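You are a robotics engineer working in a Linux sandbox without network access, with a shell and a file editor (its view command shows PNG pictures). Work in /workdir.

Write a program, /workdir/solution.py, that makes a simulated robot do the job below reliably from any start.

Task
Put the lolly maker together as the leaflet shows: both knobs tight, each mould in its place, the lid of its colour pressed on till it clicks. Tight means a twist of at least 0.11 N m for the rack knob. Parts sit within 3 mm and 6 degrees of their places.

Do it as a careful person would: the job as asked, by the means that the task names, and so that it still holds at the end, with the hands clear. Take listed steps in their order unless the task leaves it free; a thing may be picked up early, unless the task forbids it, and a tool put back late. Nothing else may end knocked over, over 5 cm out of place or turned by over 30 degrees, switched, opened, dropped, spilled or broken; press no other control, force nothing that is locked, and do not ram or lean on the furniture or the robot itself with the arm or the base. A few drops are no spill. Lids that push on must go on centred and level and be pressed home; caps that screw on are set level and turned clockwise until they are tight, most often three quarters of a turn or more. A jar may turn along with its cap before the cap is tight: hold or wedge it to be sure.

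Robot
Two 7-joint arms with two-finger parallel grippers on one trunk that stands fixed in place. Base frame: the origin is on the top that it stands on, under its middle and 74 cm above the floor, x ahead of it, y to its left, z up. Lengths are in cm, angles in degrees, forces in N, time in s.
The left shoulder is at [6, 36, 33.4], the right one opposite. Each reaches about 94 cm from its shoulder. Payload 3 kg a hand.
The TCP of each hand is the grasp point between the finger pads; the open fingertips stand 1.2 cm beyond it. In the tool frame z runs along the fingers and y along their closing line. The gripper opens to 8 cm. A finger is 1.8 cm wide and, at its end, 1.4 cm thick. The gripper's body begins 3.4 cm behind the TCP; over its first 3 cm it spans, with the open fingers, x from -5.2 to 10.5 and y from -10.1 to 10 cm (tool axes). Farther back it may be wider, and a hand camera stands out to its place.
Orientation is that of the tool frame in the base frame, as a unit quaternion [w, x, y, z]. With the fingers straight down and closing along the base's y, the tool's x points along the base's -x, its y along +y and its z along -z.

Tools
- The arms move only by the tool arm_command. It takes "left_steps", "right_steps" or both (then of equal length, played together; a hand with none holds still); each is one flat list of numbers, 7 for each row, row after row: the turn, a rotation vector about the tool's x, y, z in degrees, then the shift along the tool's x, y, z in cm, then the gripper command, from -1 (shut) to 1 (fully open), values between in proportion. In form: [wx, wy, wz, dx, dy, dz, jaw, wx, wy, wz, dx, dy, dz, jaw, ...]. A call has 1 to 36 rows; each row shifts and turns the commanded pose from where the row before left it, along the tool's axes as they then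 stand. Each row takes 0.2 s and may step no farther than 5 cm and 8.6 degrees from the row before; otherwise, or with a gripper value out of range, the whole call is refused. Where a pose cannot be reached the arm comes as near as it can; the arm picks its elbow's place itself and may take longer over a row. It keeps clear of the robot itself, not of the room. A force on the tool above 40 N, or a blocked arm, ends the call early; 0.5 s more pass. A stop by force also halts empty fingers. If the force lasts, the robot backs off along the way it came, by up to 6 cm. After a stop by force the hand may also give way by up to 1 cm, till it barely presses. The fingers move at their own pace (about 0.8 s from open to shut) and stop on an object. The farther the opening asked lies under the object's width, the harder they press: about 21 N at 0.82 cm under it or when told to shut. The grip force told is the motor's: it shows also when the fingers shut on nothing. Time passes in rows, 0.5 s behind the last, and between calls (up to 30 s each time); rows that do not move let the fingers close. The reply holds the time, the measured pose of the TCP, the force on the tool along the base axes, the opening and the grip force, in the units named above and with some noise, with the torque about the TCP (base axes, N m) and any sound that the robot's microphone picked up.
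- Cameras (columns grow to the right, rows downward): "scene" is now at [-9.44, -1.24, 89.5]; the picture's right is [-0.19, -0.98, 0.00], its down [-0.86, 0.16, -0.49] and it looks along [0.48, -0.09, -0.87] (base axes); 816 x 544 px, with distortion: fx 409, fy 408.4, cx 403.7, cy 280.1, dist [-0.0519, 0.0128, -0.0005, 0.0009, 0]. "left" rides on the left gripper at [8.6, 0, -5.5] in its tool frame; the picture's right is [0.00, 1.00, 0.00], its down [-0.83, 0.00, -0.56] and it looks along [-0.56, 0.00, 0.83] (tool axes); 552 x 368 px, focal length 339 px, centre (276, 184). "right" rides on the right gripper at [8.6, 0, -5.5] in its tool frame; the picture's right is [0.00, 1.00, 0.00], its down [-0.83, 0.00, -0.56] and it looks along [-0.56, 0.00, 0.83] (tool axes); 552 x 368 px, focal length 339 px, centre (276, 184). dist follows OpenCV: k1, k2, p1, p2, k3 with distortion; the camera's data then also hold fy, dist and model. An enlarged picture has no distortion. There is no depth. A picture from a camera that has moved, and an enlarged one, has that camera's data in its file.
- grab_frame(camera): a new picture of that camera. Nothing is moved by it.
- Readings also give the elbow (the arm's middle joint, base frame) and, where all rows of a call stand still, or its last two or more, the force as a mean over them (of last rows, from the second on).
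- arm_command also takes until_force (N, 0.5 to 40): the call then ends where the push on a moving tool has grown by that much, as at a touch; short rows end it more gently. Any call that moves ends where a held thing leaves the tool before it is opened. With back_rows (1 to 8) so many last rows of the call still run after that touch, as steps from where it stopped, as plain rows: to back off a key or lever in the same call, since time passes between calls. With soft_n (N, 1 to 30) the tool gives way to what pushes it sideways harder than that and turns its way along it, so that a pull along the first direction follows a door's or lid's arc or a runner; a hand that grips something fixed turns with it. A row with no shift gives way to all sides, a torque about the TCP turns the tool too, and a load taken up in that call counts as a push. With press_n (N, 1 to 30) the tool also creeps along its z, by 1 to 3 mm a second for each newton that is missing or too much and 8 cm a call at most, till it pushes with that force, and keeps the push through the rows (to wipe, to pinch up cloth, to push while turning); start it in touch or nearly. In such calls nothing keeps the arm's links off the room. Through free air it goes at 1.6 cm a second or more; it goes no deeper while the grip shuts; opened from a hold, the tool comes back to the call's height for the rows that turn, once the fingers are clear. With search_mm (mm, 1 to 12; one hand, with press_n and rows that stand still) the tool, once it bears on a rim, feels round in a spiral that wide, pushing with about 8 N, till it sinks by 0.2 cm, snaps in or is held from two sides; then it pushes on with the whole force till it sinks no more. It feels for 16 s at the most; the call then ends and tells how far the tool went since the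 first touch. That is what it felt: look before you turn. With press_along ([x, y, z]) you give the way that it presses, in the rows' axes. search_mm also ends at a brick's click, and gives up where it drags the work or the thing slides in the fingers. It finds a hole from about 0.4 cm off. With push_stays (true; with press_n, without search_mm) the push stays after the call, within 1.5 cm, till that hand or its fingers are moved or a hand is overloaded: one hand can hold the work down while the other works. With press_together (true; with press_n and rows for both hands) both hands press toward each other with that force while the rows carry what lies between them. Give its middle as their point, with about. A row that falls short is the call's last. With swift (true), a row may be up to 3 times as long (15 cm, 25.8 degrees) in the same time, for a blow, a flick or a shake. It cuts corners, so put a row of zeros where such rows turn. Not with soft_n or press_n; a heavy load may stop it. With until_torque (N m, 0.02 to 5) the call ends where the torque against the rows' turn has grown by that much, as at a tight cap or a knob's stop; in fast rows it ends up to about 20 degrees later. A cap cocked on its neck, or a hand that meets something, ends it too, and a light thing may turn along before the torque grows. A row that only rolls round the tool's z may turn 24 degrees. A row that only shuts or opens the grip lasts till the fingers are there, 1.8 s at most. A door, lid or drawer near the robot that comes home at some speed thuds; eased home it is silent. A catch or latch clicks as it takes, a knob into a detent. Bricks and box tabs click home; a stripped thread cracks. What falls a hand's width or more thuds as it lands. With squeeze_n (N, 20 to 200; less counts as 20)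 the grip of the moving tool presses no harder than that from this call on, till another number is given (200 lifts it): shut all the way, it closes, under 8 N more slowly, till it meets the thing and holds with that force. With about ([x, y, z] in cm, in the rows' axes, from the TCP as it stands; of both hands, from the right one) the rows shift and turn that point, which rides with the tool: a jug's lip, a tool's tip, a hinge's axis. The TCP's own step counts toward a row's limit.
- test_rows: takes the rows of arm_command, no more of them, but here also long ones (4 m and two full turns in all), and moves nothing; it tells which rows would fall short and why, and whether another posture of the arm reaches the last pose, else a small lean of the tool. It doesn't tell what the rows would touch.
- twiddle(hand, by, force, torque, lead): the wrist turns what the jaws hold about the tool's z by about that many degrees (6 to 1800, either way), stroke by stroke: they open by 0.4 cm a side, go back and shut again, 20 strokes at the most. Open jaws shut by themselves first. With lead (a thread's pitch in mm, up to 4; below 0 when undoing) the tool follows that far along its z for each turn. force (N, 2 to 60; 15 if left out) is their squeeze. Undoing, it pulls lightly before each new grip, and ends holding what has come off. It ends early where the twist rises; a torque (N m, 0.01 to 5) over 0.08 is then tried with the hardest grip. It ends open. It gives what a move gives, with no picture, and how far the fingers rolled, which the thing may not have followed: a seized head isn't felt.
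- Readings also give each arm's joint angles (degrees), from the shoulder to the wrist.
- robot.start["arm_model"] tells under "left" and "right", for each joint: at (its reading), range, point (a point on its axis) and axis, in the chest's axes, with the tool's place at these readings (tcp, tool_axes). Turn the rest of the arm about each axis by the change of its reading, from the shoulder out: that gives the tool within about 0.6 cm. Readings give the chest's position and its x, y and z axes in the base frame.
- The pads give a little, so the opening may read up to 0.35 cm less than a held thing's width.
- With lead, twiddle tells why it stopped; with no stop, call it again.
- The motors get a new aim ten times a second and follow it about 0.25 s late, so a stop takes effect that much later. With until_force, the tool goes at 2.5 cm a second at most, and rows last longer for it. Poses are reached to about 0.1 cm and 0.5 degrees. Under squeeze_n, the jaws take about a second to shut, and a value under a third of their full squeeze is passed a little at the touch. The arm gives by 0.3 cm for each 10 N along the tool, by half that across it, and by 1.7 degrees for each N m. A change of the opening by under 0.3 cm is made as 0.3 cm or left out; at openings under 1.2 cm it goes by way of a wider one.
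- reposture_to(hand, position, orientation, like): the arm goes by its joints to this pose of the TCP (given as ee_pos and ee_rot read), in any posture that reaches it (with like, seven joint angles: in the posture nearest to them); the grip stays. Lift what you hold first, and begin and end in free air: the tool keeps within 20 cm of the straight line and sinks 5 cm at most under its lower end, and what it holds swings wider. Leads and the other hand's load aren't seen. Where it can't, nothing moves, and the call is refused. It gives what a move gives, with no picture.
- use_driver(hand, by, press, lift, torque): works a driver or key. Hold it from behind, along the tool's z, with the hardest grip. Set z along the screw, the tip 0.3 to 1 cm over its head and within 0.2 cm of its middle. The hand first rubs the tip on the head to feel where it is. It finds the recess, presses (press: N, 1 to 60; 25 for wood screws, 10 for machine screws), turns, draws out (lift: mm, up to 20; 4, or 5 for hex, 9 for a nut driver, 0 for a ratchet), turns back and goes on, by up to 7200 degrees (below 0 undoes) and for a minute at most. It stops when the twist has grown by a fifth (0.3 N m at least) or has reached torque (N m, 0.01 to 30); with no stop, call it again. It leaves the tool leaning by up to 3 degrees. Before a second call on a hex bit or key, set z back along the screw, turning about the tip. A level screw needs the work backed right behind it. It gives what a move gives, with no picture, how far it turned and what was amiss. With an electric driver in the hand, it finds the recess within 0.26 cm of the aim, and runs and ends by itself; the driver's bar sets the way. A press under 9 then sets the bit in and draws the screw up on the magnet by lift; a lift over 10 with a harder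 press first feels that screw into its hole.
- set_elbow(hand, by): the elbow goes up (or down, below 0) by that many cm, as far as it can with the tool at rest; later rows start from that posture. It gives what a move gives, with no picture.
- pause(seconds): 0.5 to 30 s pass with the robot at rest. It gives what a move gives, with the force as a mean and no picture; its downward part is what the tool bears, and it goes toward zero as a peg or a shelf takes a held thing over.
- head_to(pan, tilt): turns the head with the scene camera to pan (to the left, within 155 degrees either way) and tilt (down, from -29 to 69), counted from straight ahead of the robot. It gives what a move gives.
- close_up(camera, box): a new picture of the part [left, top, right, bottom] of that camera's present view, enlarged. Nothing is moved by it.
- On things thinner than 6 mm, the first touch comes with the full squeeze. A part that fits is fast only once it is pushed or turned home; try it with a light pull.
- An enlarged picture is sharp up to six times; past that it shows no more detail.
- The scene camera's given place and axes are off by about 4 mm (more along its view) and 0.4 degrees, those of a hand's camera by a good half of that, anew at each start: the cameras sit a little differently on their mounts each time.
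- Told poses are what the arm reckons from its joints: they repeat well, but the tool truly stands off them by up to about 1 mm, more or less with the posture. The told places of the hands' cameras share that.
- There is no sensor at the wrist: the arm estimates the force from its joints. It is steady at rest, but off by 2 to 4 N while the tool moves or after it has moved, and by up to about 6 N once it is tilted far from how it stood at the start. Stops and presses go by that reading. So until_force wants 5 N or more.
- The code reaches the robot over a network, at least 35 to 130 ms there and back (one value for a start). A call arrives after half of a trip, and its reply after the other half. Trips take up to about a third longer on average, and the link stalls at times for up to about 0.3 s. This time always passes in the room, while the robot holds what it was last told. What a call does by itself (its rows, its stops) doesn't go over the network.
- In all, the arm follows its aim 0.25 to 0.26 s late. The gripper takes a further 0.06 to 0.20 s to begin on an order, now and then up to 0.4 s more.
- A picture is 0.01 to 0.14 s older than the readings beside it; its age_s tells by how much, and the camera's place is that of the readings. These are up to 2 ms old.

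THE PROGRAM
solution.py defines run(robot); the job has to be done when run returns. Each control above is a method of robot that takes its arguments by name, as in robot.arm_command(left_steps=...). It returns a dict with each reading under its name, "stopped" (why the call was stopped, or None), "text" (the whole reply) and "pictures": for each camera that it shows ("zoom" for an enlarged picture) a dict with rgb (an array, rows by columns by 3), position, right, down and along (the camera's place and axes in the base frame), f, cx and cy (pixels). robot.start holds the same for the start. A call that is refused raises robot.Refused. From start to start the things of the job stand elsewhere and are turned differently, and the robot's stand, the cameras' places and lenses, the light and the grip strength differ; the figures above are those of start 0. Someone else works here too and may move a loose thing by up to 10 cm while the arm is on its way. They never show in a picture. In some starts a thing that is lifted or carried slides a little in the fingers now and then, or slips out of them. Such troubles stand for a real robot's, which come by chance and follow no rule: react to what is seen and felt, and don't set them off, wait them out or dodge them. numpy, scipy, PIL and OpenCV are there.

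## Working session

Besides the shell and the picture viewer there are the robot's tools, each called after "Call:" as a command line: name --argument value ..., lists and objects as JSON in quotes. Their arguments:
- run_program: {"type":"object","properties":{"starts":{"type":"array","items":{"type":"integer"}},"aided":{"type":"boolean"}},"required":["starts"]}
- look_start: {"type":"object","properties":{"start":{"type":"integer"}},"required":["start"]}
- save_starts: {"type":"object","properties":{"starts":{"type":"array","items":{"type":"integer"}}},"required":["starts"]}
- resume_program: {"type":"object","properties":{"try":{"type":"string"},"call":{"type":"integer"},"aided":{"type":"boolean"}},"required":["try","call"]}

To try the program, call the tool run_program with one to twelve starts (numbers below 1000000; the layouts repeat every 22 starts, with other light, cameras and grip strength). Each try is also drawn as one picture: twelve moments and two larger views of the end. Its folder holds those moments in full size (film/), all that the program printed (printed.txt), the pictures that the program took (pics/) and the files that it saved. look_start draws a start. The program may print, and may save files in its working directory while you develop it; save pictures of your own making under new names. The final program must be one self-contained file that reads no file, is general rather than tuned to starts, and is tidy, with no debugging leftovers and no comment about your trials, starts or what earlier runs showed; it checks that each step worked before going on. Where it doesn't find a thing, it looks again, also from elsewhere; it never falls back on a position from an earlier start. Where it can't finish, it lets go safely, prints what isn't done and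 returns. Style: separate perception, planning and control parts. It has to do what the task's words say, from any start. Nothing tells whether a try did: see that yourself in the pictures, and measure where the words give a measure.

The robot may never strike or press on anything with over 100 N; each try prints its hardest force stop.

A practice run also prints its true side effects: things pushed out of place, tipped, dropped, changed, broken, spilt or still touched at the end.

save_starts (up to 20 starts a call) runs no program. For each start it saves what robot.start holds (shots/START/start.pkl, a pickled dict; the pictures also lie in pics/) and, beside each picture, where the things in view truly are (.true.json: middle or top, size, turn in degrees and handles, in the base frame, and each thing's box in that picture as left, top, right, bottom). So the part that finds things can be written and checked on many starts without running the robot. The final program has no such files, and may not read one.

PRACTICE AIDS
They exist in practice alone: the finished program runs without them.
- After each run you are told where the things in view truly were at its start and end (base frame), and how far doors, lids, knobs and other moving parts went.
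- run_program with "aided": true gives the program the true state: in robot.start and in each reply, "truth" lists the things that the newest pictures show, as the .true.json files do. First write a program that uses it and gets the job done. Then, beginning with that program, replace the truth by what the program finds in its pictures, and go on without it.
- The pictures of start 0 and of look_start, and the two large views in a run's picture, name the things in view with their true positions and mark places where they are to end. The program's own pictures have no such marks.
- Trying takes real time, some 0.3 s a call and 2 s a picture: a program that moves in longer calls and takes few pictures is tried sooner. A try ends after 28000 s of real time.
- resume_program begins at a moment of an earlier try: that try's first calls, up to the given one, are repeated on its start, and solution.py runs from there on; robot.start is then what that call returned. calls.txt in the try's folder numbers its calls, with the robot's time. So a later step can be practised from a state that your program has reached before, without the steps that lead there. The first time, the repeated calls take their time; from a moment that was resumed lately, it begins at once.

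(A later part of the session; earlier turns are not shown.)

```bash
cd /workdir && cat src/20_kin.py
```

```text
# ======================================================================
# Planning: kinematics, clearance and paths
# ======================================================================

class Chain:
    """Kinematics and outline of one arm, on batches of joint angles."""

    EASY = vec(0, 0, 0, 115, 0, 65, -20)

    def __init__(self, model, chest):
        self.at = vec(*model["at"])
        self.low, self.high = np.array(model["range"], float).T
        self.axes = unit(np.array(model["axis"], float))
        self.points = np.array(model["point"], float) + chest
        self.tool = Pose(vec(*model["tcp"]) + chest, Rotation.from_matrix(np.transpose(model["tool_axes"])).as_matrix())
        self.cross = np.array([np.cross(np.eye(3), a) for a in self.axes])
        self.shoulder = self.points[0]
        self.link, self.centres, self.radii = map(np.array, zip(*self._outline()))

    def _outline(self):
        """Balls that cover the arm, as (link, centre, radius)."""
        p, a = self.points, self.axes
        forearm = a[4] * np.sign(a[4] @ (p[4] - p[3]))
        below_elbow = p[4] - forearm * ((p[4] - p[3]) @ forearm)
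        inward = -a[5] * np.sign(a[5][1] * p[0][1])    # the arms are mirror images
        runs = [(0, p[0] * (1, 1, 0) + 5 * Z, p[0] - 12 * Z, 4, 7.5),
                (1, p[1] - 6 * a[1], p[1] + 6 * a[1], 3, 7.0),
                (2, p[1] + 0.3 * (p[2] - p[1]), p[2] + 0.2 * (p[1] - p[2]), 4, 6.8),
                (3, p[3] - 5.5 * a[3], p[3] + 5.5 * a[3], 3, 6.5),
                (4, below_elbow + 3 * forearm, below_elbow + 17 * forearm, 4, 6.5),
                (5, p[4] - 15 * forearm + 4 * inward, p[4] + 7 * inward, 4, 5.5),
                (5, p[4] - 15 * forearm, p[4], 3, 5.3),
                (6, self.tool((0, 0, -23)), self.tool((0, 0, -15)), 3, 5.0),
                (7, self.tool((0, -7, -9.5)), self.tool((0, 7, -9.5)), 4, 4.0),
                (7, self.tool((0, -8.3, -5.3)), self.tool((0, 8.3, -5.3)), 6, 2.9),
                (7, self.tool((-3.8, 0, -6.3)), self.tool((8.9, 0, -6.8)), 2, 2.5),
                (7, self.tool((0, -4.8, -0.7)), self.tool((0, 4.8, -0.7)), 5, 2.1)]
        return [(link, centre, radius) for link, start, end, count, radius in runs
                for centre in np.linspace(start, end, count)]

    def _motions(self, q):
        """How each link has moved from the model's posture: rotations and shifts."""
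        angle = np.radians(np.atleast_2d(q) - self.at)[:, :, None, None]
        own = np.eye(3) + np.sin(angle) * self.cross + (1 - np.cos(angle)) * (self.cross @ self.cross)
        rots, shifts = [np.broadcast_to(np.eye(3), own[:, 0].shape)], [np.zeros((len(own), 3))]
        for i in range(7):
            rots.append(rots[i] @ own[:, i])
            shifts.append(shifts[i] + (rots[i] - rots[i + 1]) @ self.points[i])
        return np.stack(rots, 1), np.stack(shifts, 1)

    def tools(self, q):
        rots, shifts = self._motions(q)
        return rots[:, 7] @ self.tool.p + shifts[:, 7], rots[:, 7] @ self.tool.R

    def pose(self, q):
        p, rot = self.tools(q)
        return Pose(p[0], rot[0])

    def balls(self, q):
        rots, shifts = self._motions(q)
        return np.einsum("nbij,bj->nbi", rots[:, self.link], self.centres) + shifts[:, self.link]

    def margin(self, q):
        """Degrees to the nearest joint limit, or to the stretched elbow."""
        return np.minimum(np.minimum(q - self.low, self.high - q).min(-1), q[..., 3] - 30)

    def solve(self, p, rot, q, rounds=40, relax=0.25):
        """Inverse kinematics from the seeds q; spare freedom goes into staying off the limits."""
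        q = np.array(q, float)
        low, high = self.low + 1.5, self.high - 1.5
        low[3] = 31.0
        for k in range(rounds + 1):
            rots, shifts = self._motions(q)
            tcp = rots[:, 7] @ self.tool.p + shifts[:, 7]
            twist = Rotation.from_matrix(rot @ np.swapaxes(rots[:, 7] @ self.tool.R, 1, 2)).as_rotvec()
            error = np.hstack([(p - tcp) / 30, twist])
            if k == rounds:
                return q, (norm(error[:, :3]) < 0.002) & (norm(twist) < 0.005)
            axes = np.einsum("njab,jb->nja", rots[:, :7], self.axes)
            points = np.einsum("njab,jb->nja", rots[:, :7], self.points) + shifts[:, :7]
            jac = np.concatenate([np.cross(axes, tcp[:, None] - points) / 30, axes], 2)
            room = np.minimum(q - low, high - q)
            give = np.clip(room / 6, 0.15, 1)[:, :, None]
            push = (np.exp((low - q) / 12) - np.exp((q - high) / 12)) + np.radians(self.EASY - q) * 0.08
            push *= relax * (k < rounds - 6)
            wanted = error - np.einsum("nja,nj->na", jac, push)
            normal = np.swapaxes(jac, 1, 2) @ (give * jac) + 4e-4 * np.eye(6)
            step = (give * jac @ np.linalg.solve(normal, wanted[..., None]))[..., 0] + push
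            step /= np.maximum(1, np.abs(step).max(1, keepdims=True) / 0.45)
            q = np.clip(q + np.degrees(step), low, high)

    def shifted(self, q, by):
        """The postures that carry on from q when the tool is shifted, and whether they do."""
        p, rot = self.tools(q)
        after, solved = self.solve(p + by, rot, np.atleast_2d(q), rounds=16, relax=0.03)
        return after, solved & (np.abs(after - q).max(1) < 60)

    def seeds(self, p, rot, now):
        """Starting postures for the inverse kinematics, several for each tool pose."""
        wrist = p - 20.7 * rot[:, :, 2] - self.shoulder
        bearing = np.degrees(np.arctan2(wrist[:, 1], wrist[:, 0])) * self.axes[0][2]
        seeds = [np.tile(now, (len(p), 1))]
        for roll, swung in ((-160, 0), (-45, 0), (70, 0), (-45, 70), (-45, -70)):
            seed = np.tile(vec(0, abs(swung) / 2, swung, 115 + abs(swung) / 2, -swung / 2, 65, roll), (len(p), 1))
            seed[:, 0] = bearing - swung
            seeds.append(seed)
        return np.stack(seeds, 1)


MAST = [Cone(axis_pose((0, 0, 0), Z), 0, 6.0, 8, 6.0), Cone(axis_pose((0, 0, 0), unit(vec(-0.15, 0, 1))), 0, 5.0, 95, 5.0)]


class Space:
    """What one arm has to keep clear of while the other one stands still."""

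    SPARE = vec(3, 3, 3, 3, 3, 1, 1, 0.5)    # for each link, the further room that the robot keeps from the other arm

    def __init__(self, chain, solids, ceiling, other_chain, other_q, load, barred, leeway):
        self.chain, self.solids, self.ceiling, self.barred = chain, list(solids) + MAST, ceiling, barred
        self.other, self.other_arm = other_chain.balls(other_q), other_chain.link < 7
        self.radii = chain.radii - leeway * (chain.link < 2)
        self.spans = (chain.radii[:, None] + other_chain.radii - leeway * (other_chain.link < 2)
                      + np.maximum.outer(self.SPARE[chain.link], self.SPARE[other_chain.link]))
        self.load = np.zeros((0, 4)) if load is None else balls_round(load)

    def rooms(self, q, travelling=True):
        """For each posture, the least room (cm) round the arm and its height over the ceiling.

        When the arm is not travelling, the gripper and its load are left to a finer check.
        """
        chain, link = self.chain, self.chain.link
        balls, radii, arm, hand = chain.balls(q), self.radii, (link >= 2) & (link < 7), link == 7
        wrist, shoulder, shunned = link >= 5, link <= 2, self.other_arm | travelling
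        robot = np.min([self._apart(balls[:, wrist], balls[:, shoulder], radii[wrist, None] + radii[shoulder] - 0.5),
                        self._apart(balls[:, arm], self.other, self.spans[arm]),
                        self._apart(balls[:, hand], self.other[:, shunned], self.spans[hand][:, shunned])], 0)
        balls, radii = balls[:, arm | (hand & travelling)], radii[arm | (hand & travelling)]
        if travelling:
            p, rot = chain.tools(q)
            balls = np.concatenate([balls, p[:, None] + self.load[:, :3] @ np.swapaxes(rot, 1, 2)], 1)
            radii = np.concatenate([radii, self.load[:, 3]])
        room, height = (distance_to(self.solids, balls, 14) - radii).min(1), (balls[..., 2] - radii).min(1)
        return np.array([np.min([room, robot, height], 0), height - self.ceiling * travelling])

    @staticmethod
    def _apart(a, b, spans):
        square = (a * a).sum(-1)[:, :, None] + (b * b).sum(-1)[:, None] - 2 * a @ np.swapaxes(b, 1, 2)
        return (np.sqrt(np.maximum(square, 0)) - spans).min((1, 2))

    def postures(self, poses, now, travelling=True):
        """Postures for the tool poses: for each, the index of its pose, its joint angles and its cost."""
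        chain = self.chain
        p, rot = np.array([pose.p for pose in poses]), np.array([pose.R for pose in poses])
        seeds = chain.seeds(p, rot, now)
        index = np.repeat(np.arange(len(poses)), seeds.shape[1])
        q, solved = chain.solve(p[index], rot[index], seeds.reshape(-1, 7))
        _, distinct = np.unique(np.column_stack([index, np.rint(q / 25)])[solved], axis=0, return_index=True)
        index, q = index[solved][distinct], q[solved][distinct]
        cost = self.cost(q, now, travelling) if len(q) else np.zeros(0)
        usable = np.isfinite(cost)
        return index[usable], q[usable], cost[usable]

    def cost(self, q, now, travelling=True):
        room, margin = self.rooms(q, travelling).min(0), self.chain.margin(q)
        cost = (12 / (margin + 1) + 3 / np.maximum(room, 0.1) + np.abs(q - now) @ vec(1, 1, 1, 1, 1, 1, 0.6) / 400
                + np.maximum(np.abs(q[:, [2, 4]]) - 60, 0).sum(1) / 100
                + np.maximum(np.abs(q[:, 2]) - 100, 0) / 15 + np.maximum(-35 - q[:, 1], 0) / 10
                + np.maximum(q[:, 0] + q[:, 2] * np.cos(np.radians(q[:, 1])) - 30, 0) / 35
                + sum(10 * (np.abs(q - barred)[:, :5].max(1) < 22) for barred in self.barred))
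        return np.where((room > 1.0) & (margin > 2.5), cost, np.inf)

    def path(self, start, goal, wanted=2.5):
        """Waypoints from one posture to another, or None."""
        ends = self.rooms(np.array([start, goal])).T - 0.2

        def is_free(a, b):
            steps = np.linspace(a, b, int(np.abs(b - a).max() / 2.5) + 2)
            eased = [end[:, None] + np.abs(steps - q).max(1) / 12 for end, q in zip(ends, (start, goal))]
            return (self.rooms(steps) >= np.minimum(wanted, np.minimum(*eased))).all()

        if len(self.load):
            route = self._straight(start, goal, is_free)
            if route:
                return route[1:]
        route = [start, goal] if is_free(start, goal) else self._straight(start, goal, is_free)
        route = route or self._explore(start, goal, is_free)
        if route is None:
            return None
        short = [route[0]]
        while len(route) > 1:
            route = route[max(k for k in range(1, len(route)) if k == 1 or is_free(route[0], route[k])):]
            short.append(route[0])
        return short[1:]

    def _straight(self, start, goal, is_free):
        """Tries to take the tool along the straight line, then along ever higher arches."""
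        ends = self.chain.tools(np.array([start, goal]))[0]
        count = int(norm(ends[1] - ends[0]) / 20 + np.abs(goal - start)[:6].max() / 70) + 1
        for rise in (0, 2, 5, 9, 14, 22):
            postures, places = np.linspace(start, goal, count + 1), np.linspace(*ends, count + 1)
            vias, _ = self.chain.shifted(postures, places + rise * Z - self.chain.tools(postures)[0])
            for route in ([start, *vias[1:-1], goal], [start, *vias, goal]):
                if all(is_free(a, b) for a, b in itertools.pairwise(route)):
                    return route
        return None

    def _explore(self, start, goal, is_free):
        """Grows a tree of free moves from both ends until they meet."""
        random = np.random.default_rng(0)
        low = np.maximum(np.minimum(start, goal) - 45, self.chain.low + 4)
        high = np.minimum(np.maximum(start, goal) + 45, self.chain.high - 4)
        trees = [[[start]], [[goal]]]
        for k in range(800):
            grown, waiting = trees[k % 2], trees[1 - k % 2]
            aim = random.uniform(low, high)
            branch = min(grown, key=lambda b: norm(b[-1] - aim))
            new = branch[-1] + unit(aim - branch[-1]) * min(45, norm(aim - branch[-1]))
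            if is_free(branch[-1], new):
                grown.append(branch + [new])
                facing = min(waiting, key=lambda b: norm(b[-1] - new))
                if is_free(new, facing[-1]):
                    return (grown[-1] + facing[::-1])[::1 if k % 2 == 0 else -1]
        return None


def balls_round(thing):
    """Balls (x, y, z, radius) that cover a held thing."""
    if thing.kind == "rack":
        balls = [(x, y, 0.4, 1.4) for x in np.linspace(-7.5, 7.5, 7) for y in np.linspace(-4.5, 4.5, 5)]
        balls += [(*stud, 0.4, 1.5) for stud in STUDS]
    else:
        balls = [(0, 0, z, radius) for z, radius in {"mould": ((1, 1.7), (3.3, 1.8), (5.6, 2.0)), "knob": ((0.75, 1.5),),
                                                     "lid": ((-4.2, 0.8), (-2.5, 0.8), (0.2, 2.1), (2.6, 1.1))}[thing.kind]]
    balls = np.array(balls, float)
    return np.column_stack([thing.pose(balls[:, :3]), balls[:, 3]])


def viewing(target, heading, elevation, distance):
    """The tool pose at which the hand's camera looks down on the target from that distance."""
    rot = pointing_down(heading, elevation - 90 + CAMERA_PITCH)
    return Pose(target - direction(heading, 90 + elevation) * distance - rot @ CAMERA_AT, rot)


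def viewpoints(target, distance, earlier, solids):
    """Tool poses for a look at the target, and a cost for each: clear lines unlike the earlier ones are cheap."""
    ways = [(heading, elevation) for heading in range(0, 360, 30) for elevation in (48, 60, 72, 86)]
    poses = [viewing(target, heading, elevation, distance) for heading, elevation in ways]
    costs = []
    for pose, (_, elevation) in zip(poses, ways):
        eye = pose(CAMERA_AT)
        apart = min([angle_between(eye - target, view.pose.p - target) for view in earlier], default=90)
        costs.append(abs(elevation - 64) / 15 + max(50 - apart, 0) / 8
                     + 8 * hidden_by(solids, target + circle(0.8, 0.5, 4), eye).mean())
    return poses, np.array(costs)
```

```bash
cd /workdir && cat mock.py m1.py
```

```text
"""Kinematic stand-in for the robot with a ray-cast picture, to shake out logic errors (dev only)."""
from core import *
import core,pickle,json,os
class Refused(Exception): pass
RGB={'red':(.6,.08,.07),'yellow':(.7,.58,.08),'green':(.1,.45,.18),'blue':(.1,.22,.6),'wood':(.5,.37,.24),'white':(.8,.8,.8),'grey':(.45,.45,.47)}
def hit(s,o,d):
    o=s.pose.local(o); d=d@s.pose.R+1e-12
    if isinstance(s,Box):
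        a,b=(-s.half-o)/d,(s.half-o)/d; lo=np.minimum(a,b); t=lo.max(-1); ok=t<np.maximum(a,b).min(-1)
        return np.where(ok&(t>.5),t,np.inf),np.abs(s.pose.R[2][lo.argmax(-1)])
    z0,r0,z1,r1=s.ends; k=(r1-r0)/(z1-z0); ro=r0+k*(o[2]-z0); rd=k*d[...,2]
    A=d[...,0]**2+d[...,1]**2-rd**2; B=o[0]*d[...,0]+o[1]*d[...,1]-ro*rd; C=o[0]**2+o[1]**2-ro**2
    D=B*B-A*C; t=(-B-np.sqrt(np.maximum(D,0)))/A; z=o[2]+t*d[...,2]
    t=np.where((D>0)&(z>z0)&(z<z1)&(t>.5),t,np.inf); sh=np.full(t.shape,.4)
    for zz,r in ((z0,r0),(z1,r1)):
        u=(zz-o[2])/d[...,2]; m=(norm(o[:2]+u[...,None]*d[...,:2])<r)&(u<t)&(u>.5); t=np.where(m,u,t); sh=np.where(m,1.,sh)
    return t,sh
def points_of(t):
    P=[]
    for s in SOLIDS[t.kind]:
        if isinstance(s,Box): P.append(s.surface(.3))
        else:
            z0,r0,z1,r1=s.ends; P+=[s.pose(circle(np.interp(z,(z0,z1),(r0,r1)),z,24)) for z in np.linspace(z0,z1,int((z1-z0)/.3)+2)]
    P=np.vstack(P)
    if t.kind=='rack': P=P[np.all([norm(P[:,:2]-h)>BORE for h in SEATS],0)&np.all([norm(P[:,:2]-h)>.5 for h in STUDS],0)]
    return P
class Sim:
    Refused=Refused
    def __init__(s,n,things,seed=0,slips=0.):
        s.start=pickle.load(open(f'shots/{n}/start.pkl','rb')); s.things=things; s.t=0.; s.rng=np.random.default_rng(seed); s.slips=slips
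        A=Arms(s); s.ch=A.chains; s.q={h:A.joints(h) for h in HANDS}; s.gap={h:8. for h in HANDS}; s.held={}; s.spin={}; s.warned=set(); s.heard=None; s.clicked=set(); s.calls=0
        s.P={t.kind:points_of(t) for t in things if t.kind in('mould','lid','knob','rack')}; s.stand=[t for t in things if t.kind=='stand'][0]; s.tool={h:s.ch[h].pose(s.q[h]) for h in HANDS}
        s.start.update(s.reply())
    def warn(s,*a):
        if a[:3] not in s.warned: s.warned.add(a[:3]); log('SIM',*a)
    def reply(s,stopped=None,**more):
        r={'t':s.t,'stopped':stopped,'text':''}; s.calls+=1
        for h in HANDS:
            p=s.tool[h]; x,y,z,w=Rotation.from_matrix(p.R).as_quat()
            r.update({h+'_ee_pos':p.p.tolist(),h+'_ee_rot':[w,x,y,z],h+'_joint angles':s.q[h].tolist(),h+'_finger_gap':s.gap[h],h+'_contact_force':[0,0,0],h+'_torque':[0,0,0],h+'_grip_force':21.*(h in s.held)})
        if s.heard: r['heard'],s.heard=s.heard,None
        return {**r,**more}
    def render(s,eye,f,c,size):
        u,v=np.meshgrid(np.arange(size[0])+.5,np.arange(size[1])+.5); d=np.stack([(u-c[0])/f,(v-c[1])/f,0*u+1],-1)@eye.R.T
        T=np.where(d[...,2]<0,-eye.p[2]/np.minimum(d[...,2],-1e-9),1e5); p=(eye.p+T[...,None]*d)@turn(Z,45)
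        im=np.where(((p[...,0]<95)&(p[...,0]>-25)&(p[...,1]>-54)&(p[...,1]<40))[...,None],TABLE_TINT*.42,vec(.25,.22,.3))
        hands=[(b.moved(s.tool[h]),None) for h in HANDS for b in finger_boxes(s.gap[h])+HAND_BODY[:2]]
        for so,t in [(so,t) for t in s.things for so in t.solids[:2 if t.kind=='leaflet' else 9]]+hands:
            q=eye.local(so.corners())
            if q[:,2].max()<1: continue
            uv=c+f*q[:,:2]/np.maximum(q[:,2:],.3); lo=np.clip(uv.min(0)-2,0,size).astype(int); hi=np.clip(uv.max(0)+2,0,size).astype(int)
            if (hi<=lo).any(): continue
            w=np.s_[lo[1]:hi[1],lo[0]:hi[0]]; tt,sh=hit(so,eye.p,d[w]); m=tt<T[w]
            if not m.any(): continue
            col=np.tile(vec(*RGB[t.colour]) if t else vec(.1,.1,.1),(m.sum(),1))
            if t:
                L=t.pose.local(eye.p+tt[m][:,None]*d[w][m]); dl=d[w][m]@t.pose.R
                if t.kind=='tray': col[(np.abs(L[:,:2])<TRAY_HALF-TRAY_RIM).all(1)]=RGB['grey']
                if t.kind=='stand': col[(L[:,1]<-5.79)&(abs(L[:,0])<5)]=RGB['blue']
                if t.kind=='leaflet':
                    F=LEAFLET_FACE.local(L); col[:]=.75
                    for (x,y),k in zip(SEATS,s.plan): col[(norm(F[:,:2]-(13+x*.6,4.5+y*.6))<1)&(abs(F[:,2])<.05)]=RGB[k]
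                thru=np.zeros(len(L),bool)
                if t.kind=='stand': thru=norm(np.maximum(abs(L[:,:2])-(10.7,4),0))>1.81
                if t.kind=='rack':
                    E=L+dl*((np.where(dl[:,2]<0,0,RACK_THICK)-L[:,2])/dl[:,2])[:,None]
                    thru=np.any([(norm(L[:,:2]-h)<BORE)&(norm(E[:,:2]-h)<BORE) for h in SEATS],0)
                m[m]=~thru; col=col[~thru]
            T[w][m]=tt[m]; im[w][m]=col*(.75+.25*sh[m])[:,None]
        im=cv2.GaussianBlur(im,(0,0),.7)+s.rng.normal(0,.004,im.shape)
        return {'rgb':np.clip(im*255,0,255).astype(np.uint8),'position':eye.p,'right':eye.R[:,0],'down':eye.R[:,1],'along':eye.R[:,2],'f':f,'cx':c[0],'cy':c[1]}
    plan='red yellow green green red yellow'.split()
    def lens(s,n):
        L=s.start['pictures'][n]; return (s.tool[n]@CAMERA_IN_TOOL if n in HANDS else told_pose(L)),L['f'],vec(L['cx'],L['cy']),L['rgb'].shape[1::-1]
    def grab_frame(s,camera): return {'pictures':{camera:s.render(*s.lens(camera))}}
    def close_up(s,camera,box):
        e,f,c,size=s.lens(camera); k=size[0]/(box[2]-box[0]); return {'pictures':{'zoom':s.render(e,f*k,(c-box[:2])*k,size)}}
    def inside(s,t,P):
        d=distance_to(t.solids,P); L=t.pose.local(P)
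        if t.kind=='rack': d=np.max([d,*(BORE+.1-norm(L[:,:2]-h) for h in SEATS)],0)
        if t.kind=='mould': d=np.where(L[:,2]>.2,np.maximum(d,1.75-norm(L[:,:2])-.1*(L[:,2]<6)),d)
        if t.kind=='holders': d=np.max([d,*(1.75-norm(L[:,:2]-(x,y)) for x in(-7.5,0,7.5) for y in(0,7.5))],0)
        return d.min()
    def touch(s,h):
        """deepest overlap of the hand or its load with anything"""
        tool=s.tool[h]; own=s.held.get(h,(None,))[0]; out=[(9,None,None)]
        H=tool(np.vstack([b.surface(.7) for b in finger_boxes(s.gap[h])+HAND_BODY])); out.append((H[:,2].min(),'hand','table'))
        fixed=own is not None and s.is_fixed(own); P=own.pose(s.P[own.kind]) if own and not fixed else None
        if P is not None: out.append((P[:,2].min(),own,'table'))
        for t in s.things:
            if t is own or norm(t.centre-tool.p)>45: continue
            out.append((s.inside(t,H),'hand',t))
            if P is not None:
                d=s.inside(t,P)
                if t.kind=='stand' and own.kind=='knob': d=max(d,0) if s.stud(own) is None else own.pose.p[2]-5.35
                out.append((d,own,t))
        o=other_hand(h); out.append((distance_to([b.moved(s.tool[o]) for b in finger_boxes(s.gap[o])+HAND_BODY],H).min(),'hand','other hand'))
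        return min(out,key=lambda e:e[0])
    def stud(s,t):
        L=s.stand.pose.local(t.centre); return next((k for k in STUDS if norm(L[:2]-k)<.25),None)
    def is_fixed(s,t): return t in s.spin or t in s.clicked or (t.kind=='rack' and any(k.kind=='knob' for k in s.spin))
    def place(s,h,q,pose=None):
        before=s.tool[h]; s.q[h]=q; s.tool[h]=pose or s.ch[h].pose(q)
        if h in s.held:
            t,rel=s.held[h]
            if t in s.spin: s.screw(t,rotvec(before.R.T@s.tool[h].R)[2])
            elif not s.is_fixed(t):
                t.pose=s.tool[h]@rel
                if t.centre[2]>9 and s.rng.random()<s.slips: log('SIM slip',t); del s.held[h]; s.gap[h]=0.; s.fall(t); return 'the held thing left the tool'
    def screw(s,t,by):
        s.spin[t]=min(s.spin[t]+by,2000); t.pose.p[2]=5.35-.55*s.spin[t]/2000
    def fall(s,t):
        L=s.stand.pose.inverse()@t.pose
        if t.kind=='knob' and s.stud(t) and L.p[2]<7: s.spin[t]=0; t.pose=s.stand.pose@Pose((*s.stud(t),5.35)); return
        for k,z,at in [('mould',PLATE_TOP,h) for h in SEATS]+[('lid',7.4,h) for h in SEATS]+[('rack',POST_TOP,(0,0))]:
            if t.kind==k and norm(L.p[:2]-at)<.35 and L.p[2]<z+2.5 and L.tilt<8: t.pose=s.stand.pose@flat_pose(*at,z,np.round(L.yaw/180)*180 if k=='rack' else L.yaw); return
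        P=t.pose(s.P[t.kind]); others=[o for o in s.things if o is not t]
        if min(P[:,2].min(),*(s.inside(o,P) for o in others))<.5 and (t.pose.tilt<10 or t.kind=='lid'): return
        log('SIM falls',t,t.centre)
        for k in range(300):
            ax=direction(s.rng.uniform(0,360),{'mould':86,'lid':115}.get(t.kind,0)); t.pose=axis_pose(t.centre+s.rng.normal(0,.5,3),ax); t.pose.p[2]-=t.pose(s.P[t.kind])[:,2].min()
            for z in (0,.8):
                t.pose.p[2]+=z
                if min(s.inside(o,t.pose(s.P[t.kind])) for o in others)>-.02 and norm(s.stand.pose.local(t.centre)/(1.6,1,9))>11: return
    def jaw(s,h,j):
        g=(j+1)*4; tool=s.tool[h]
        if h in s.held:
            if g>s.gap[h]+.2:
                t=s.held.pop(h)[0]; s.gap[h]=g
                if not s.is_fixed(t) and not any(t is e[0] for e in s.held.values()): s.fall(t)
            return
        for t in s.things:
            if t.kind in s.P and g<s.gap[h]:
                L=tool.local(t.pose(s.P[t.kind])); L=L[(abs(L[:,0])<.9)&(L[:,2]>-.6)&(L[:,2]<1.2)&(abs(L[:,1])<s.gap[h]/2)]
                if len(L) and np.ptp(L[:,1])>g:
                    off=(L[:,1].max()+L[:,1].min())/2
                    if abs(off)>.3: s.warn('off-centre grip',t,s.calls,off)
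                    if not s.is_fixed(t): t.pose=t.pose.shifted(-off*tool.R[:,1])
                    s.gap[h]=np.ptp(L[:,1]); s.held[h]=(t,tool.inverse()@t.pose); return
        s.gap[h]=g
    def rows(s,h,steps,swift=False):
        R=np.reshape(steps,(-1,7))
        if len(R)>36 or (norm(R[:,3:6])>5).any() or ((norm(R[:,:3])>8.6)&((norm(R[:,:2])>1e-6)|(abs(R[:,2])>24)|(norm(R[:,3:6])>0.3))).any() or (abs(R[:,6])>1).any(): raise Refused('bad rows')
        return R
    def arm_command(s,left_steps=None,right_steps=None,until_force=None,until_torque=None,press_n=None,**o):
        for h,steps in (('left',left_steps),('right',right_steps)):
            if steps is None: continue
            own=s.held.get(h,(None,))[0]
            if press_n and press_n>15 and own and own.kind=='lid' and own.pose.p[2]<7.7 and own not in s.clicked: s.clicked.add(own); s.heard='snap'
            for r in s.rows(h,steps):
                s.t+=.2; n=int(norm(r[3:6])/(.1 if until_force else 1.))+1; p0=s.tool[h]; d0=s.touch(h)[0] if np.any(r[:6]) else 0
                for k in range(1,n+1) if np.any(r[:6]) else ():
                    g=p0@Pose(r[3:6]*k/n,turn(r[:3],k/n)); q,ok=s.ch[h].solve(g.p[None],g.R[None],s.q[h][None],14,.03)
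                    if not ok[0]: s.warn('falls short',h,s.calls); return s.reply('the arm fell short')
                    why=s.place(h,q[0],g)
                    if why: return s.reply(why)
                    d,a,b=s.touch(h); own=s.held.get(h,(None,))[0]
                    if until_torque and s.spin.get(own,0)>=2000: return s.reply('the twist at the wrist rose to the torque asked for')
                    if until_force and d<-.02 and d<d0-.01:
                        if own and own.kind=='lid' and getattr(b,'kind',0)=='mould' and norm(b.pose.local(own.pose.p)[:2])<.3: s.clicked.add(own); s.heard='snap'
                        log('   SIMTOUCH',d,a,b); return s.reply('the force on the tool rose')
                    if d<-.15: s.warn('collision',a,b,d,s.tool[h].p)
                s.jaw(h,r[6])
        s.t+=.5
        return s.reply()
    def test_rows(s,**k): return {}
    def pause(s,seconds): s.t+=seconds; return s.reply()
    def reposture_to(s,hand,position,orientation,like):
        q0=s.q[hand]; n=int(np.abs(like-q0).max()/4)+1; s.t+=1+n*.12
        for q in np.linspace(q0,like,n+1)[1:]:
            why=s.place(hand,q)
            if why: return s.reply(why)
            d,a,b=s.touch(hand)
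            if d<-.1: s.warn('collision in transit',a,b,d,s.tool[hand].p)
        return s.reply()
    def twiddle(s,hand,by,force=15,torque=None,lead=0):
        s.jaw(hand,-1); t=s.held.get(hand,(None,))[0]; s.t+=by/15; why=None
        if t in s.spin:
            s.screw(t,by); why='the twist at the wrist rose to the torque asked for' if s.spin[t]>=2000 else None
        s.jaw(hand,(s.gap[hand]+.8)/4-1); return s.reply(why,**{'fingers rolled':by})
def layout(n):
    if os.path.exists(f'lay/{n}.pkl'): return [Thing(k,c,Pose(p,R)) for k,c,p,R in pickle.load(open(f'lay/{n}.pkl','rb'))]
import sys,os,core,mock,time,traceback
from core import *
exec(open(sys.argv[1]).read(),core.__dict__)
for n in map(int,sys.argv[2:]):
    S=mock.Sim(n%22,mock.layout(n%22),n,float(os.environ.get('SLIP',0))); d=f'/workdir/mk/{n}'; os.system(f'rm -rf {d}; mkdir -p {d}'); os.chdir(d); core._N[0]=0; t0=time.time()
    S.moves=int(os.environ.get('MOVES',0))
    try: core.run(S)
    except Exception: print(traceback.format_exc()[-900:])
    print(n,'sim',round(S.t),'real',round(time.time()-t0),'clicked',len(S.clicked),'knobs',list(S.spin.values()),flush=True); os.system('grep "SIM " log.txt | cut -c1-150 | head'); os.chdir('/workdir')
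```

```bash
cd /workdir && cat lg.sh d8.py; ls runs/ | tail; ./lg.sh runs/030_start101 860 1100 200
```

```text
#!/bin/bash
# lg.sh run from to  : log lines between times, without stock/large
awk -v a=$2 -v b=$3 '{t=substr($1,2)+0; if(t>=a&&t<=b)print}' /workdir/$1/log.txt | grep -v " stock \| large " | grep -v "^[^ ]* *[a-z_]* *{.stops so far[^}]*N.}$" | sed 's/-0\.0,/0,/g; s/-0\.0\]/0]/g; s/\.0,/,/g; s/, /,/g; s/   */ /g' | sed -E 's/([0-9]\.[0-9]{2})[0-9]+/\1/g' | sed 's/STOP stopped in row/STOP row/; s/the force on the tool changed by as much as was asked/force/; s/arm_command //' | cut -c1-${4:-170}
def _note(self,hand,tag):
    arms=self.arms; r=arms.reply; tq=r[hand+"_torque"][2]; rolled=r.get("fingers rolled"); p=arms.pose(hand)
    T=arms.robot.grab_frame(camera=hand).get("truth") or []
    K=[t for t in T if "knob" in t["name"] and norm(vec(*t["centre"])-p.p)<4]; S=[t for t in T if "stand" in t["name"]]
    log("KNOB",tag,"rolled",rolled,"tq",tq,"handyaw",p.yaw,"gap",arms.gap(hand),"grip",r[hand+"_grip_force"],"knob",[(t["yaw"],t["centre"][2]) for t in K],"stand",[t["yaw"] for t in S],"q",arms.joints(hand).round())
def _wind(self,hand,gap):
    arms=self.arms; grip=arms.pose(hand).shifted(-.2*Z); T=.22 if self.world.count("knob")and len(self.world.mounted)==2 else .14
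    def back(): arms.set_gap(hand,gap); arms.move(hand,grip); arms.settle(hand,grip,.08,.6)
    _note(self,hand,"start T=%.2f"%T)
    for k in range(6):
        s=arms.call("twiddle",hand=hand,by=600,lead=1.0,torque=T); _note(self,hand,"tw "+(s or "")[:12]); back()
        if s: break
    arms.set_gap(hand,0); _note(self,hand,"gripped")
    for k in range(6):
        n=1 if k<3 else 3
        arms.play(hand,[[0,0,8,0,0,0,arms.jaw[hand]]]*n+arms.still_rows(hand,2)); _note(self,hand,"own %d"%(8*n))
    back(); s=arms.call("twiddle",hand=hand,by=120,lead=1.0,torque=.22); _note(self,hand,"tw120 "+(s or "")[:12]); back()
    return True
Handler.wind_down=_wind
_ls=leaflet_steps
def leaflet_steps(plan): return [s for s in _ls(plan) if s.colour in ("blue","green")]
029_start103
029_start104
029_start105
029_start106
029_start121
030_start101
030_start103
030_start105
030_start121
031_start105
[864] held [-0.08,-0.02,0.01] [-0.05,0.79,-0.18] sup 0.76 0.41 1 gap 2.84
[864] pass [51.27,3.68,16.23] [-24.5,40.9,63.1,124.4,-61,28.5,-160.4] [53.01,6.74,18.01] [1.43,23.02,4.81,108.94,50.43,84.36,13.6] 4.26
[870] held [-0.22,0.05,0.44] [0.05,0.02,0.28] sup 0.61 0.48 7 gap 2.84
[876] advance left short [-0.04,0,-0.01] force [0.2,0.8,2.5]
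[876] closed left gap 3.45 for 3.35 force [2,-0.4,3.4]
[883] STEP the green mould at the front left
[883] place left [47.83,-4.9,6.5] tilt 0.0 4.75 cost 1.51 [4.84,22.16,41.08,118.43,-20.05,46.3,-33.79]
[894] held [0,-0.04,1.08] [0.5,-2.31,0.02] sup 0.52 0.76 7 gap 3.45
[894] stand [0.03,0.04,-0.01] 0.23 sup 0.9 0.27
[894] place left [47.78,-4.95,7.58] tilt 2.36 4.75 cost 1.11 [-3.57,24.16,50.88,118.15,-28.08,48.81,-77.63]
[898] held [-0.01,-0.06,0.28] [-0.39,-1.77,-0.01] sup 0.58 0.8 7 gap 3.45
[898] stand [0,0,-0.01] -0.25 sup 0.94 0.32
[904] advance left short [0.02,-0.05,-0.03] force [0.6,-1.6,3.0]
[904] held [0,-0.03,-0.02] [-0.09,-1.03,-0.01] sup 0.6 0.79 7 gap 3.45
[904] stand [0.02,0.01,-0.01] -0.02 sup 0.92 0.28
[911] STOP row 9 (left hand): force 
[911] sunk [0,-0.02,2.05] force [0.3,-1,3.4]
[912] STOP row 2 (left hand): force 
[912] sunk [0,-0.02,2.05] force [-0.6,-1.9,3.8]
[917] STOP row 3 (left hand): force 
[917] sunk [-0.03,0.02,2.09] force [-2.5,-1.9,3.9]
[918] STOP row 2 (left hand): force 
[918] sunk [-0.02,0.01,2.09] force [-1.6,-2,3.1]
[923] STOP row 4 (left hand): force 
[923] sunk [0.09,-0.07,2.02] force [-2.4,-1.4,2.6]
[924] STOP row 3 (left hand): force 
[924] sunk [0.07,-0.05,2.02] force [-2.3,-1.1,1.7]
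[930] STOP row 3 (left hand): force 
[930] sunk [0.04,-0.01,2.09] force [-0.3,-2.3,3.6]
[931] STOP row 2 (left hand): force 
[931] sunk [0.04,-0.02,2.08] force [-0.1,-2.3,3.4]
[936] STOP row 3 (left hand): force 
[936] sunk [0.06,-0.02,1.99] force [-1.2,-1.5,2.6]
[937] STOP row 2 (left hand): force 
[937] sunk [0.07,-0.03,1.99] force [-1.7,-1.6,2.3]
[942] STOP row 3 (left hand): force 
[942] sunk [0.03,-0.01,2.03] force [-0.3,-1.1,2.7]
[943] STOP row 2 (left hand): force 
[943] sunk [0.02,-0.01,2.03] force [-0.4,-1.5,3.0]
[948] STOP row 3 (left hand): force 
[948] sunk [0.03,0.01,2.04] force [-1.1,0.5,3.0]
[949] STOP row 3 (left hand): force 
[949] sunk [0.01,-0.02,2.03] force [-1.5,0,2.1]
[953] stand [-0.03,-0.04,-0.01] 0.02 sup 0.79 0.41
[953] seated green mould [-0.03,0.02,0.45] tilt 0.2 sup 0.38 0.6
[953] STEP the green lid at the back right
[953] pick green lid [63.5,15.36,5.31] tilt 8.79 left place 0 1.45 3.65 cost 3.92 [-5.96,27.41,27.89,116.43,-32.82,38.74,-96.84]
[959] confirm green lid [63.5,15.36,5.31] shift 0.02 sup 1.0 0.83 share 0.81
[959] joint [63.47,15.33,5.24] tilt 8.01 sup 0.82
[963] advance left short [-0.04,0.04,-0.01] force [-1.2,-1.6,2.4]
[964] closed left gap 1.48 for 1.45 force [-0.9,-1.7,2.4]
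[966] held [-0.1,-0.01,-0.01] [0.82,-0.57,-94.14] sup 0.82 0.5 2 gap 1.48
[966] STEP the green lid at the back right
[966] place left [48.85,7.71,9.54] tilt 0.89 2.85 cost 1.12 [-12.71,8.04,46.15,134.12,-10.06,40.14,-115.04]
[969] held [-0.02,-0.02,-0.02] [0.15,-0.64,-11.77] sup 0.91 0.49 1 gap 1.48
[969] stand [0.04,0.06,-0.01] -0.1 sup 0.75 0.5
[976] advance left short [0.01,0,0.03] force [-0.6,0,0.8]
[976] held [-0.05,-0.01,0.05] [-0.05,-0.04,0.13] sup 0.62 0.09 7 gap 1.48
[976] stand [-0.04,-0.05,-0.01] 0.03 sup 0.63 0.33
[983] sunk [0.06,-0.03,-0.04] force [-1.3,-0.2,4.7]
[984] {'heard': 'snap'}
[984] press 12 [49.04,7.65,9.44] [-3.6,1.3,13.2]
[989] stand [0.03,0.07,-0.01] 0.06 sup 0.65 0.5
[989] seated green lid [0.03,-0.02,-0.25] tilt 0.41 sup 1.0 0.55
[989] STEP the green lid at the front left
[989] pick green lid [72.78,29.93,3.16] tilt 115.41 left move 0.0 0.7 2.8 cost 22.59 [-10.97,30.91,20.07,107.62,-33.54,38.91,-14.85]
[994] confirm green lid [72.78,29.93,3.16] shift 0.04 sup 0.75 0.67 share 0.52
[994] joint [72.77,29.92,3.08] tilt 115.18 sup 0.72
[998] advance left short [-0.03,-0.02,-0.01] force [-0.6,-0.1,3.1]
[999] closed left gap 0.9 for 0.7 force [-1.1,0,4.4]
[1002] held [-0.11,-0.01,-0.02] [0.8,3.13,-0.97] sup 0.92 0.74 1 gap 0.9
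[1002] STEP the green lid at the front left
[1002] set down left [56.08,39.96,4.72]
[1015] advance left short [0.01,0,-0.06] force [-0.5,0,2.0]
[1059] stand [-0.03,-0.05,0] 0.1 sup 0.81 0.58
[1059] mounted 6 loose 10
[1059] STEP the green lid at the front left
[1059] pick green lid [46.57,-7.48,6.54] tilt 19.16 right place 0 1.45 3.65 cost 4.58 [23.09,6.76,7.59,148.45,-41.6,8.28,-125.48]
[1074] confirm green lid [46.57,-7.48,6.54] shift 0.04 sup 0.24 0.62 share 0.61
[1074] TROUBLE the green lid is not where it was 
[1086] stand [0.01,-0.04,0] -0.02 sup 0.86 0.49
[1086] mounted 6 loose 10
[1086] STEP the green lid at the front left
[1086] pick green mould [45.32,-7.16,5.46] tilt 23.62 right place 10 3.35 5.35 cost 6.7 [-30.95,21.93,61.22,134.2,-4.82,43.58,-46.94]
[1098] confirm green mould [45.32,-7.16,5.46] shift 0.11 sup 0.69 0.48 share -0.01
[1098] joint [45.36,-7.04,5.38] tilt 24.92 sup 0.61
[1098] pick green mould [45.36,-7.04,5.38] tilt 24.92 right place 10 3.35 5.35 cost 5.56 [-25.98,15.57,56.41,139.31,7,34.13,-56.28]
```

```bash
cd /workdir && cat off.py t14.py; ./lg.sh runs/030_start101 820 866 200; ls runs/030_start101 | head; ls runs/030_start101/film
```

```text
from core import *
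import pickle,glob,time
np.set_printoptions(linewidth=200,suppress=True,precision=2)
def load(run,only=None,mounts=False):
    import os
    cams={'scene':Camera('scene',.6),'left':Camera('left',.25),'right':Camera('right',.25)}; V=[]
    for n,f in enumerate(sorted(glob.glob(run+'/k/*.pkl'))):
        if only is not None and n not in only: continue
        p=pickle.load(open(f,'rb')); p['rgb']=cv2.imdecode(p['png'],1); c=cams[p['cam']]
        if mounts: c.mount=Pose(*p['mount']); c.tint=p['tint']; c.slack=.05 if norm(c.mount.p)>0 else c.slack
        v=View(p,c); m=p['mask']; v.mask_robot([Box(Pose(a,b),h) for a,b,h in m[0]] if isinstance(m[0],list) else [] if m[0] is None else hand_boxes(v.told@CAMERA_IN_TOOL.inverse(),m[0],False),*m[1:]); v.world=unpack(p.get('world')); v.tag,v.n,v.t=p['tag'],n,p['t']; V.append(v)
    return (pickle.load(open(run+'/truth.pkl','rb')) if os.path.exists(run+'/truth.pkl') else None),V,cams
def pic(v,gain=1.3): return np.clip(v.rgb*255*gain,0,255).astype(np.uint8)
def draw(view,things,gain=1.3):
    im=np.clip(view.rgb*255*gain,0,255).astype(np.uint8).copy()
    for t in things:
        P,n=outline(t,view)
        for u,v in view.project(P):
            if 0<=u<im.shape[1]-1 and 0<=v<im.shape[0]-1: im[int(round(v)),int(round(u))]=(255,255,255) if t.kind not in('stand','leaflet') else (255,0,255)
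    return im
def classes(v):
    m=v.maps; c=lambda k,col:m[k][...,None]*np.array(col)
    im=c('red',(255,0,0))+c('yellow',(255,255,0))+c('green',(0,255,0))+c('blue',(0,80,255))+c('wood',(120,70,30))+c('table',(30,70,60))+c('white',(200,200,200))+c('slate',(90,0,110))
    return (np.clip(im,0,255)*v.open[...,None]).astype(np.uint8)
def save(name,ims,cols=3,sc=1):
    ims=[cv2.resize(i,(int(552*sc),int(368*sc)),interpolation=cv2.INTER_AREA) for i in ims]
    while len(ims)%cols: ims.append(ims[0]*0)
    cv2.imwrite(name,np.vstack([np.hstack(ims[i:i+cols]) for i in range(0,len(ims),cols)])[...,::-1])
def at(run,t0,t1,tags=None,cam=None):
    import os
    idx=run+'/idx.pkl'
    if not os.path.exists(idx): pickle.dump([(lambda p:(p['t'],p['tag'],p['cam']))(pickle.load(open(f,'rb'))) for f in sorted(glob.glob(run+'/k/*.pkl'))],open(idx,'wb'))
    I=pickle.load(open(idx,'rb'))
    return load(run,{n for n,(t,g,c) in enumerate(I) if t0-.51<=t<=t1+.51 and (not tags or g in tags) and (not cam or c in cam)},True)[1]
def tool_of(v): return v.told@CAMERA_IN_TOOL.inverse()

def unpack(d):
    if not d: return None
    w=World(); f=lambda e:e and Thing(e[0],e[1],Pose(e[2],e[3])); w.stand,w.leaflet=f(d['stand']),f(d['leaflet']); w.mounted,w.loose,w.fixtures=([*map(f,d[k])] for k in('mounted','loose','fixtures')); w.held={h:f(t) for h,t in d['held'].items()}
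    w.tools={h:Pose(*e) for h,e in d['tools'].items()}; w.inhand=[w.in_hand(h,w.tools[h]) for h in w.held]; return w
from t10 import *
def restore(run,t0,t1,tags=None,k=-1):
    """planner in the state of a logged picture"""
    v=at(run,t0,t1,tags)[k]; n=int(run.split('start')[1])%22
    T,A,W,M,P=setup(n); w=v.world
    W.stand,W.leaflet,W.mounted,W.loose,W.fixtures,W.held=w.stand,w.leaflet,w.mounted,w.loose,w.fixtures,w.held
    for t in W.mounted: t.fast=True
    return v,A,W,M,P
[820] closed right gap 3.39 for 3.35 force [1.2,0.3,1.0]
[822] held [0,0.01,0.16] [-0.07,-0.18,0.0] sup 1.0 0.52 1 gap 3.39
[822] STEP the green mould at the back right
[822] place right [48.89,7.78,6.66] tilt 0.19 4.75 cost 1.28 [0.87,30.2,48.57,111.47,-29.18,51.2,-83.8]
[826] held [0,0.01,0.04] [-0.19,-1.59,0] sup 0.98 0.55 1 gap 3.39
[826] stand [-0.14,-0.07,0] -0.05 sup 0.9 0.49
[830] advance right short [-0.02,-0.01,0.02] force [0.6,-0.1,0.9]
[830] held [0,0,-0.02] [-0.24,0.85,-0.01] sup 0.88 0.55 1 gap 3.39
[830] stand [0.05,-0.03,0] 0.19 sup 0.85 0.37
[839] sunk [-0.05,0.07,-0.07] force [-0.2,0.5,1.4]
[843] stand [-0.02,0.01,0] -0.14 sup 0.82 0.49
[843] seated green mould [0,0,-0.51] tilt 0.03 sup 0.43 0.47
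[843] STEP the green mould at the front left
[843] pick green mould [44.7,-24.12,1.34] tilt 85.18 right pass 85 2.8 4.0 cost 10.15 [-44.37,-7.25,65.95,157.09,15.11,26.8,-145.5]
[848] confirm green mould [44.7,-24.12,1.34] shift 0.08 sup 0.95 1.0 share 0.72
[848] joint [44.69,-24.08,1.33] tilt 84.29 sup 0.93
[854] STOP row 11 (right hand): force 
[854] advance right short [-0.02,-0.03,0.03] force [-0.3,0.4,1.3]
[855] closed right gap 2.84 for 2.8 force [0,0.5,0.9]
[858] held [0.06,0,-0.01] [-0.03,4.95,0.04] sup 0.75 0.49 7 gap 2.84
[858] STEP the green mould at the front left
[864] held [-0.08,-0.02,0.01] [-0.05,0.79,-0.18] sup 0.76 0.41 1 gap 2.84
[864] pass [51.27,3.68,16.23] [-24.5,40.9,63.1,124.4,-61,28.5,-160.4] [53.01,6.74,18.01] [1.43,23.02,4.81,108.94,50.43,84.36,13.6] 4.26
calls.txt
film
film.png
k
log.txt
pics
printed.txt
solution.py
truth.pkl
00_0s.png
01_47s.png
02_90s.png
03_149s.png
04_254s.png
05_477s.png
06_805s.png
07_993s.png
08_1145s.png
09_1288s.png
10_1481s.png
11_1686s.png
```

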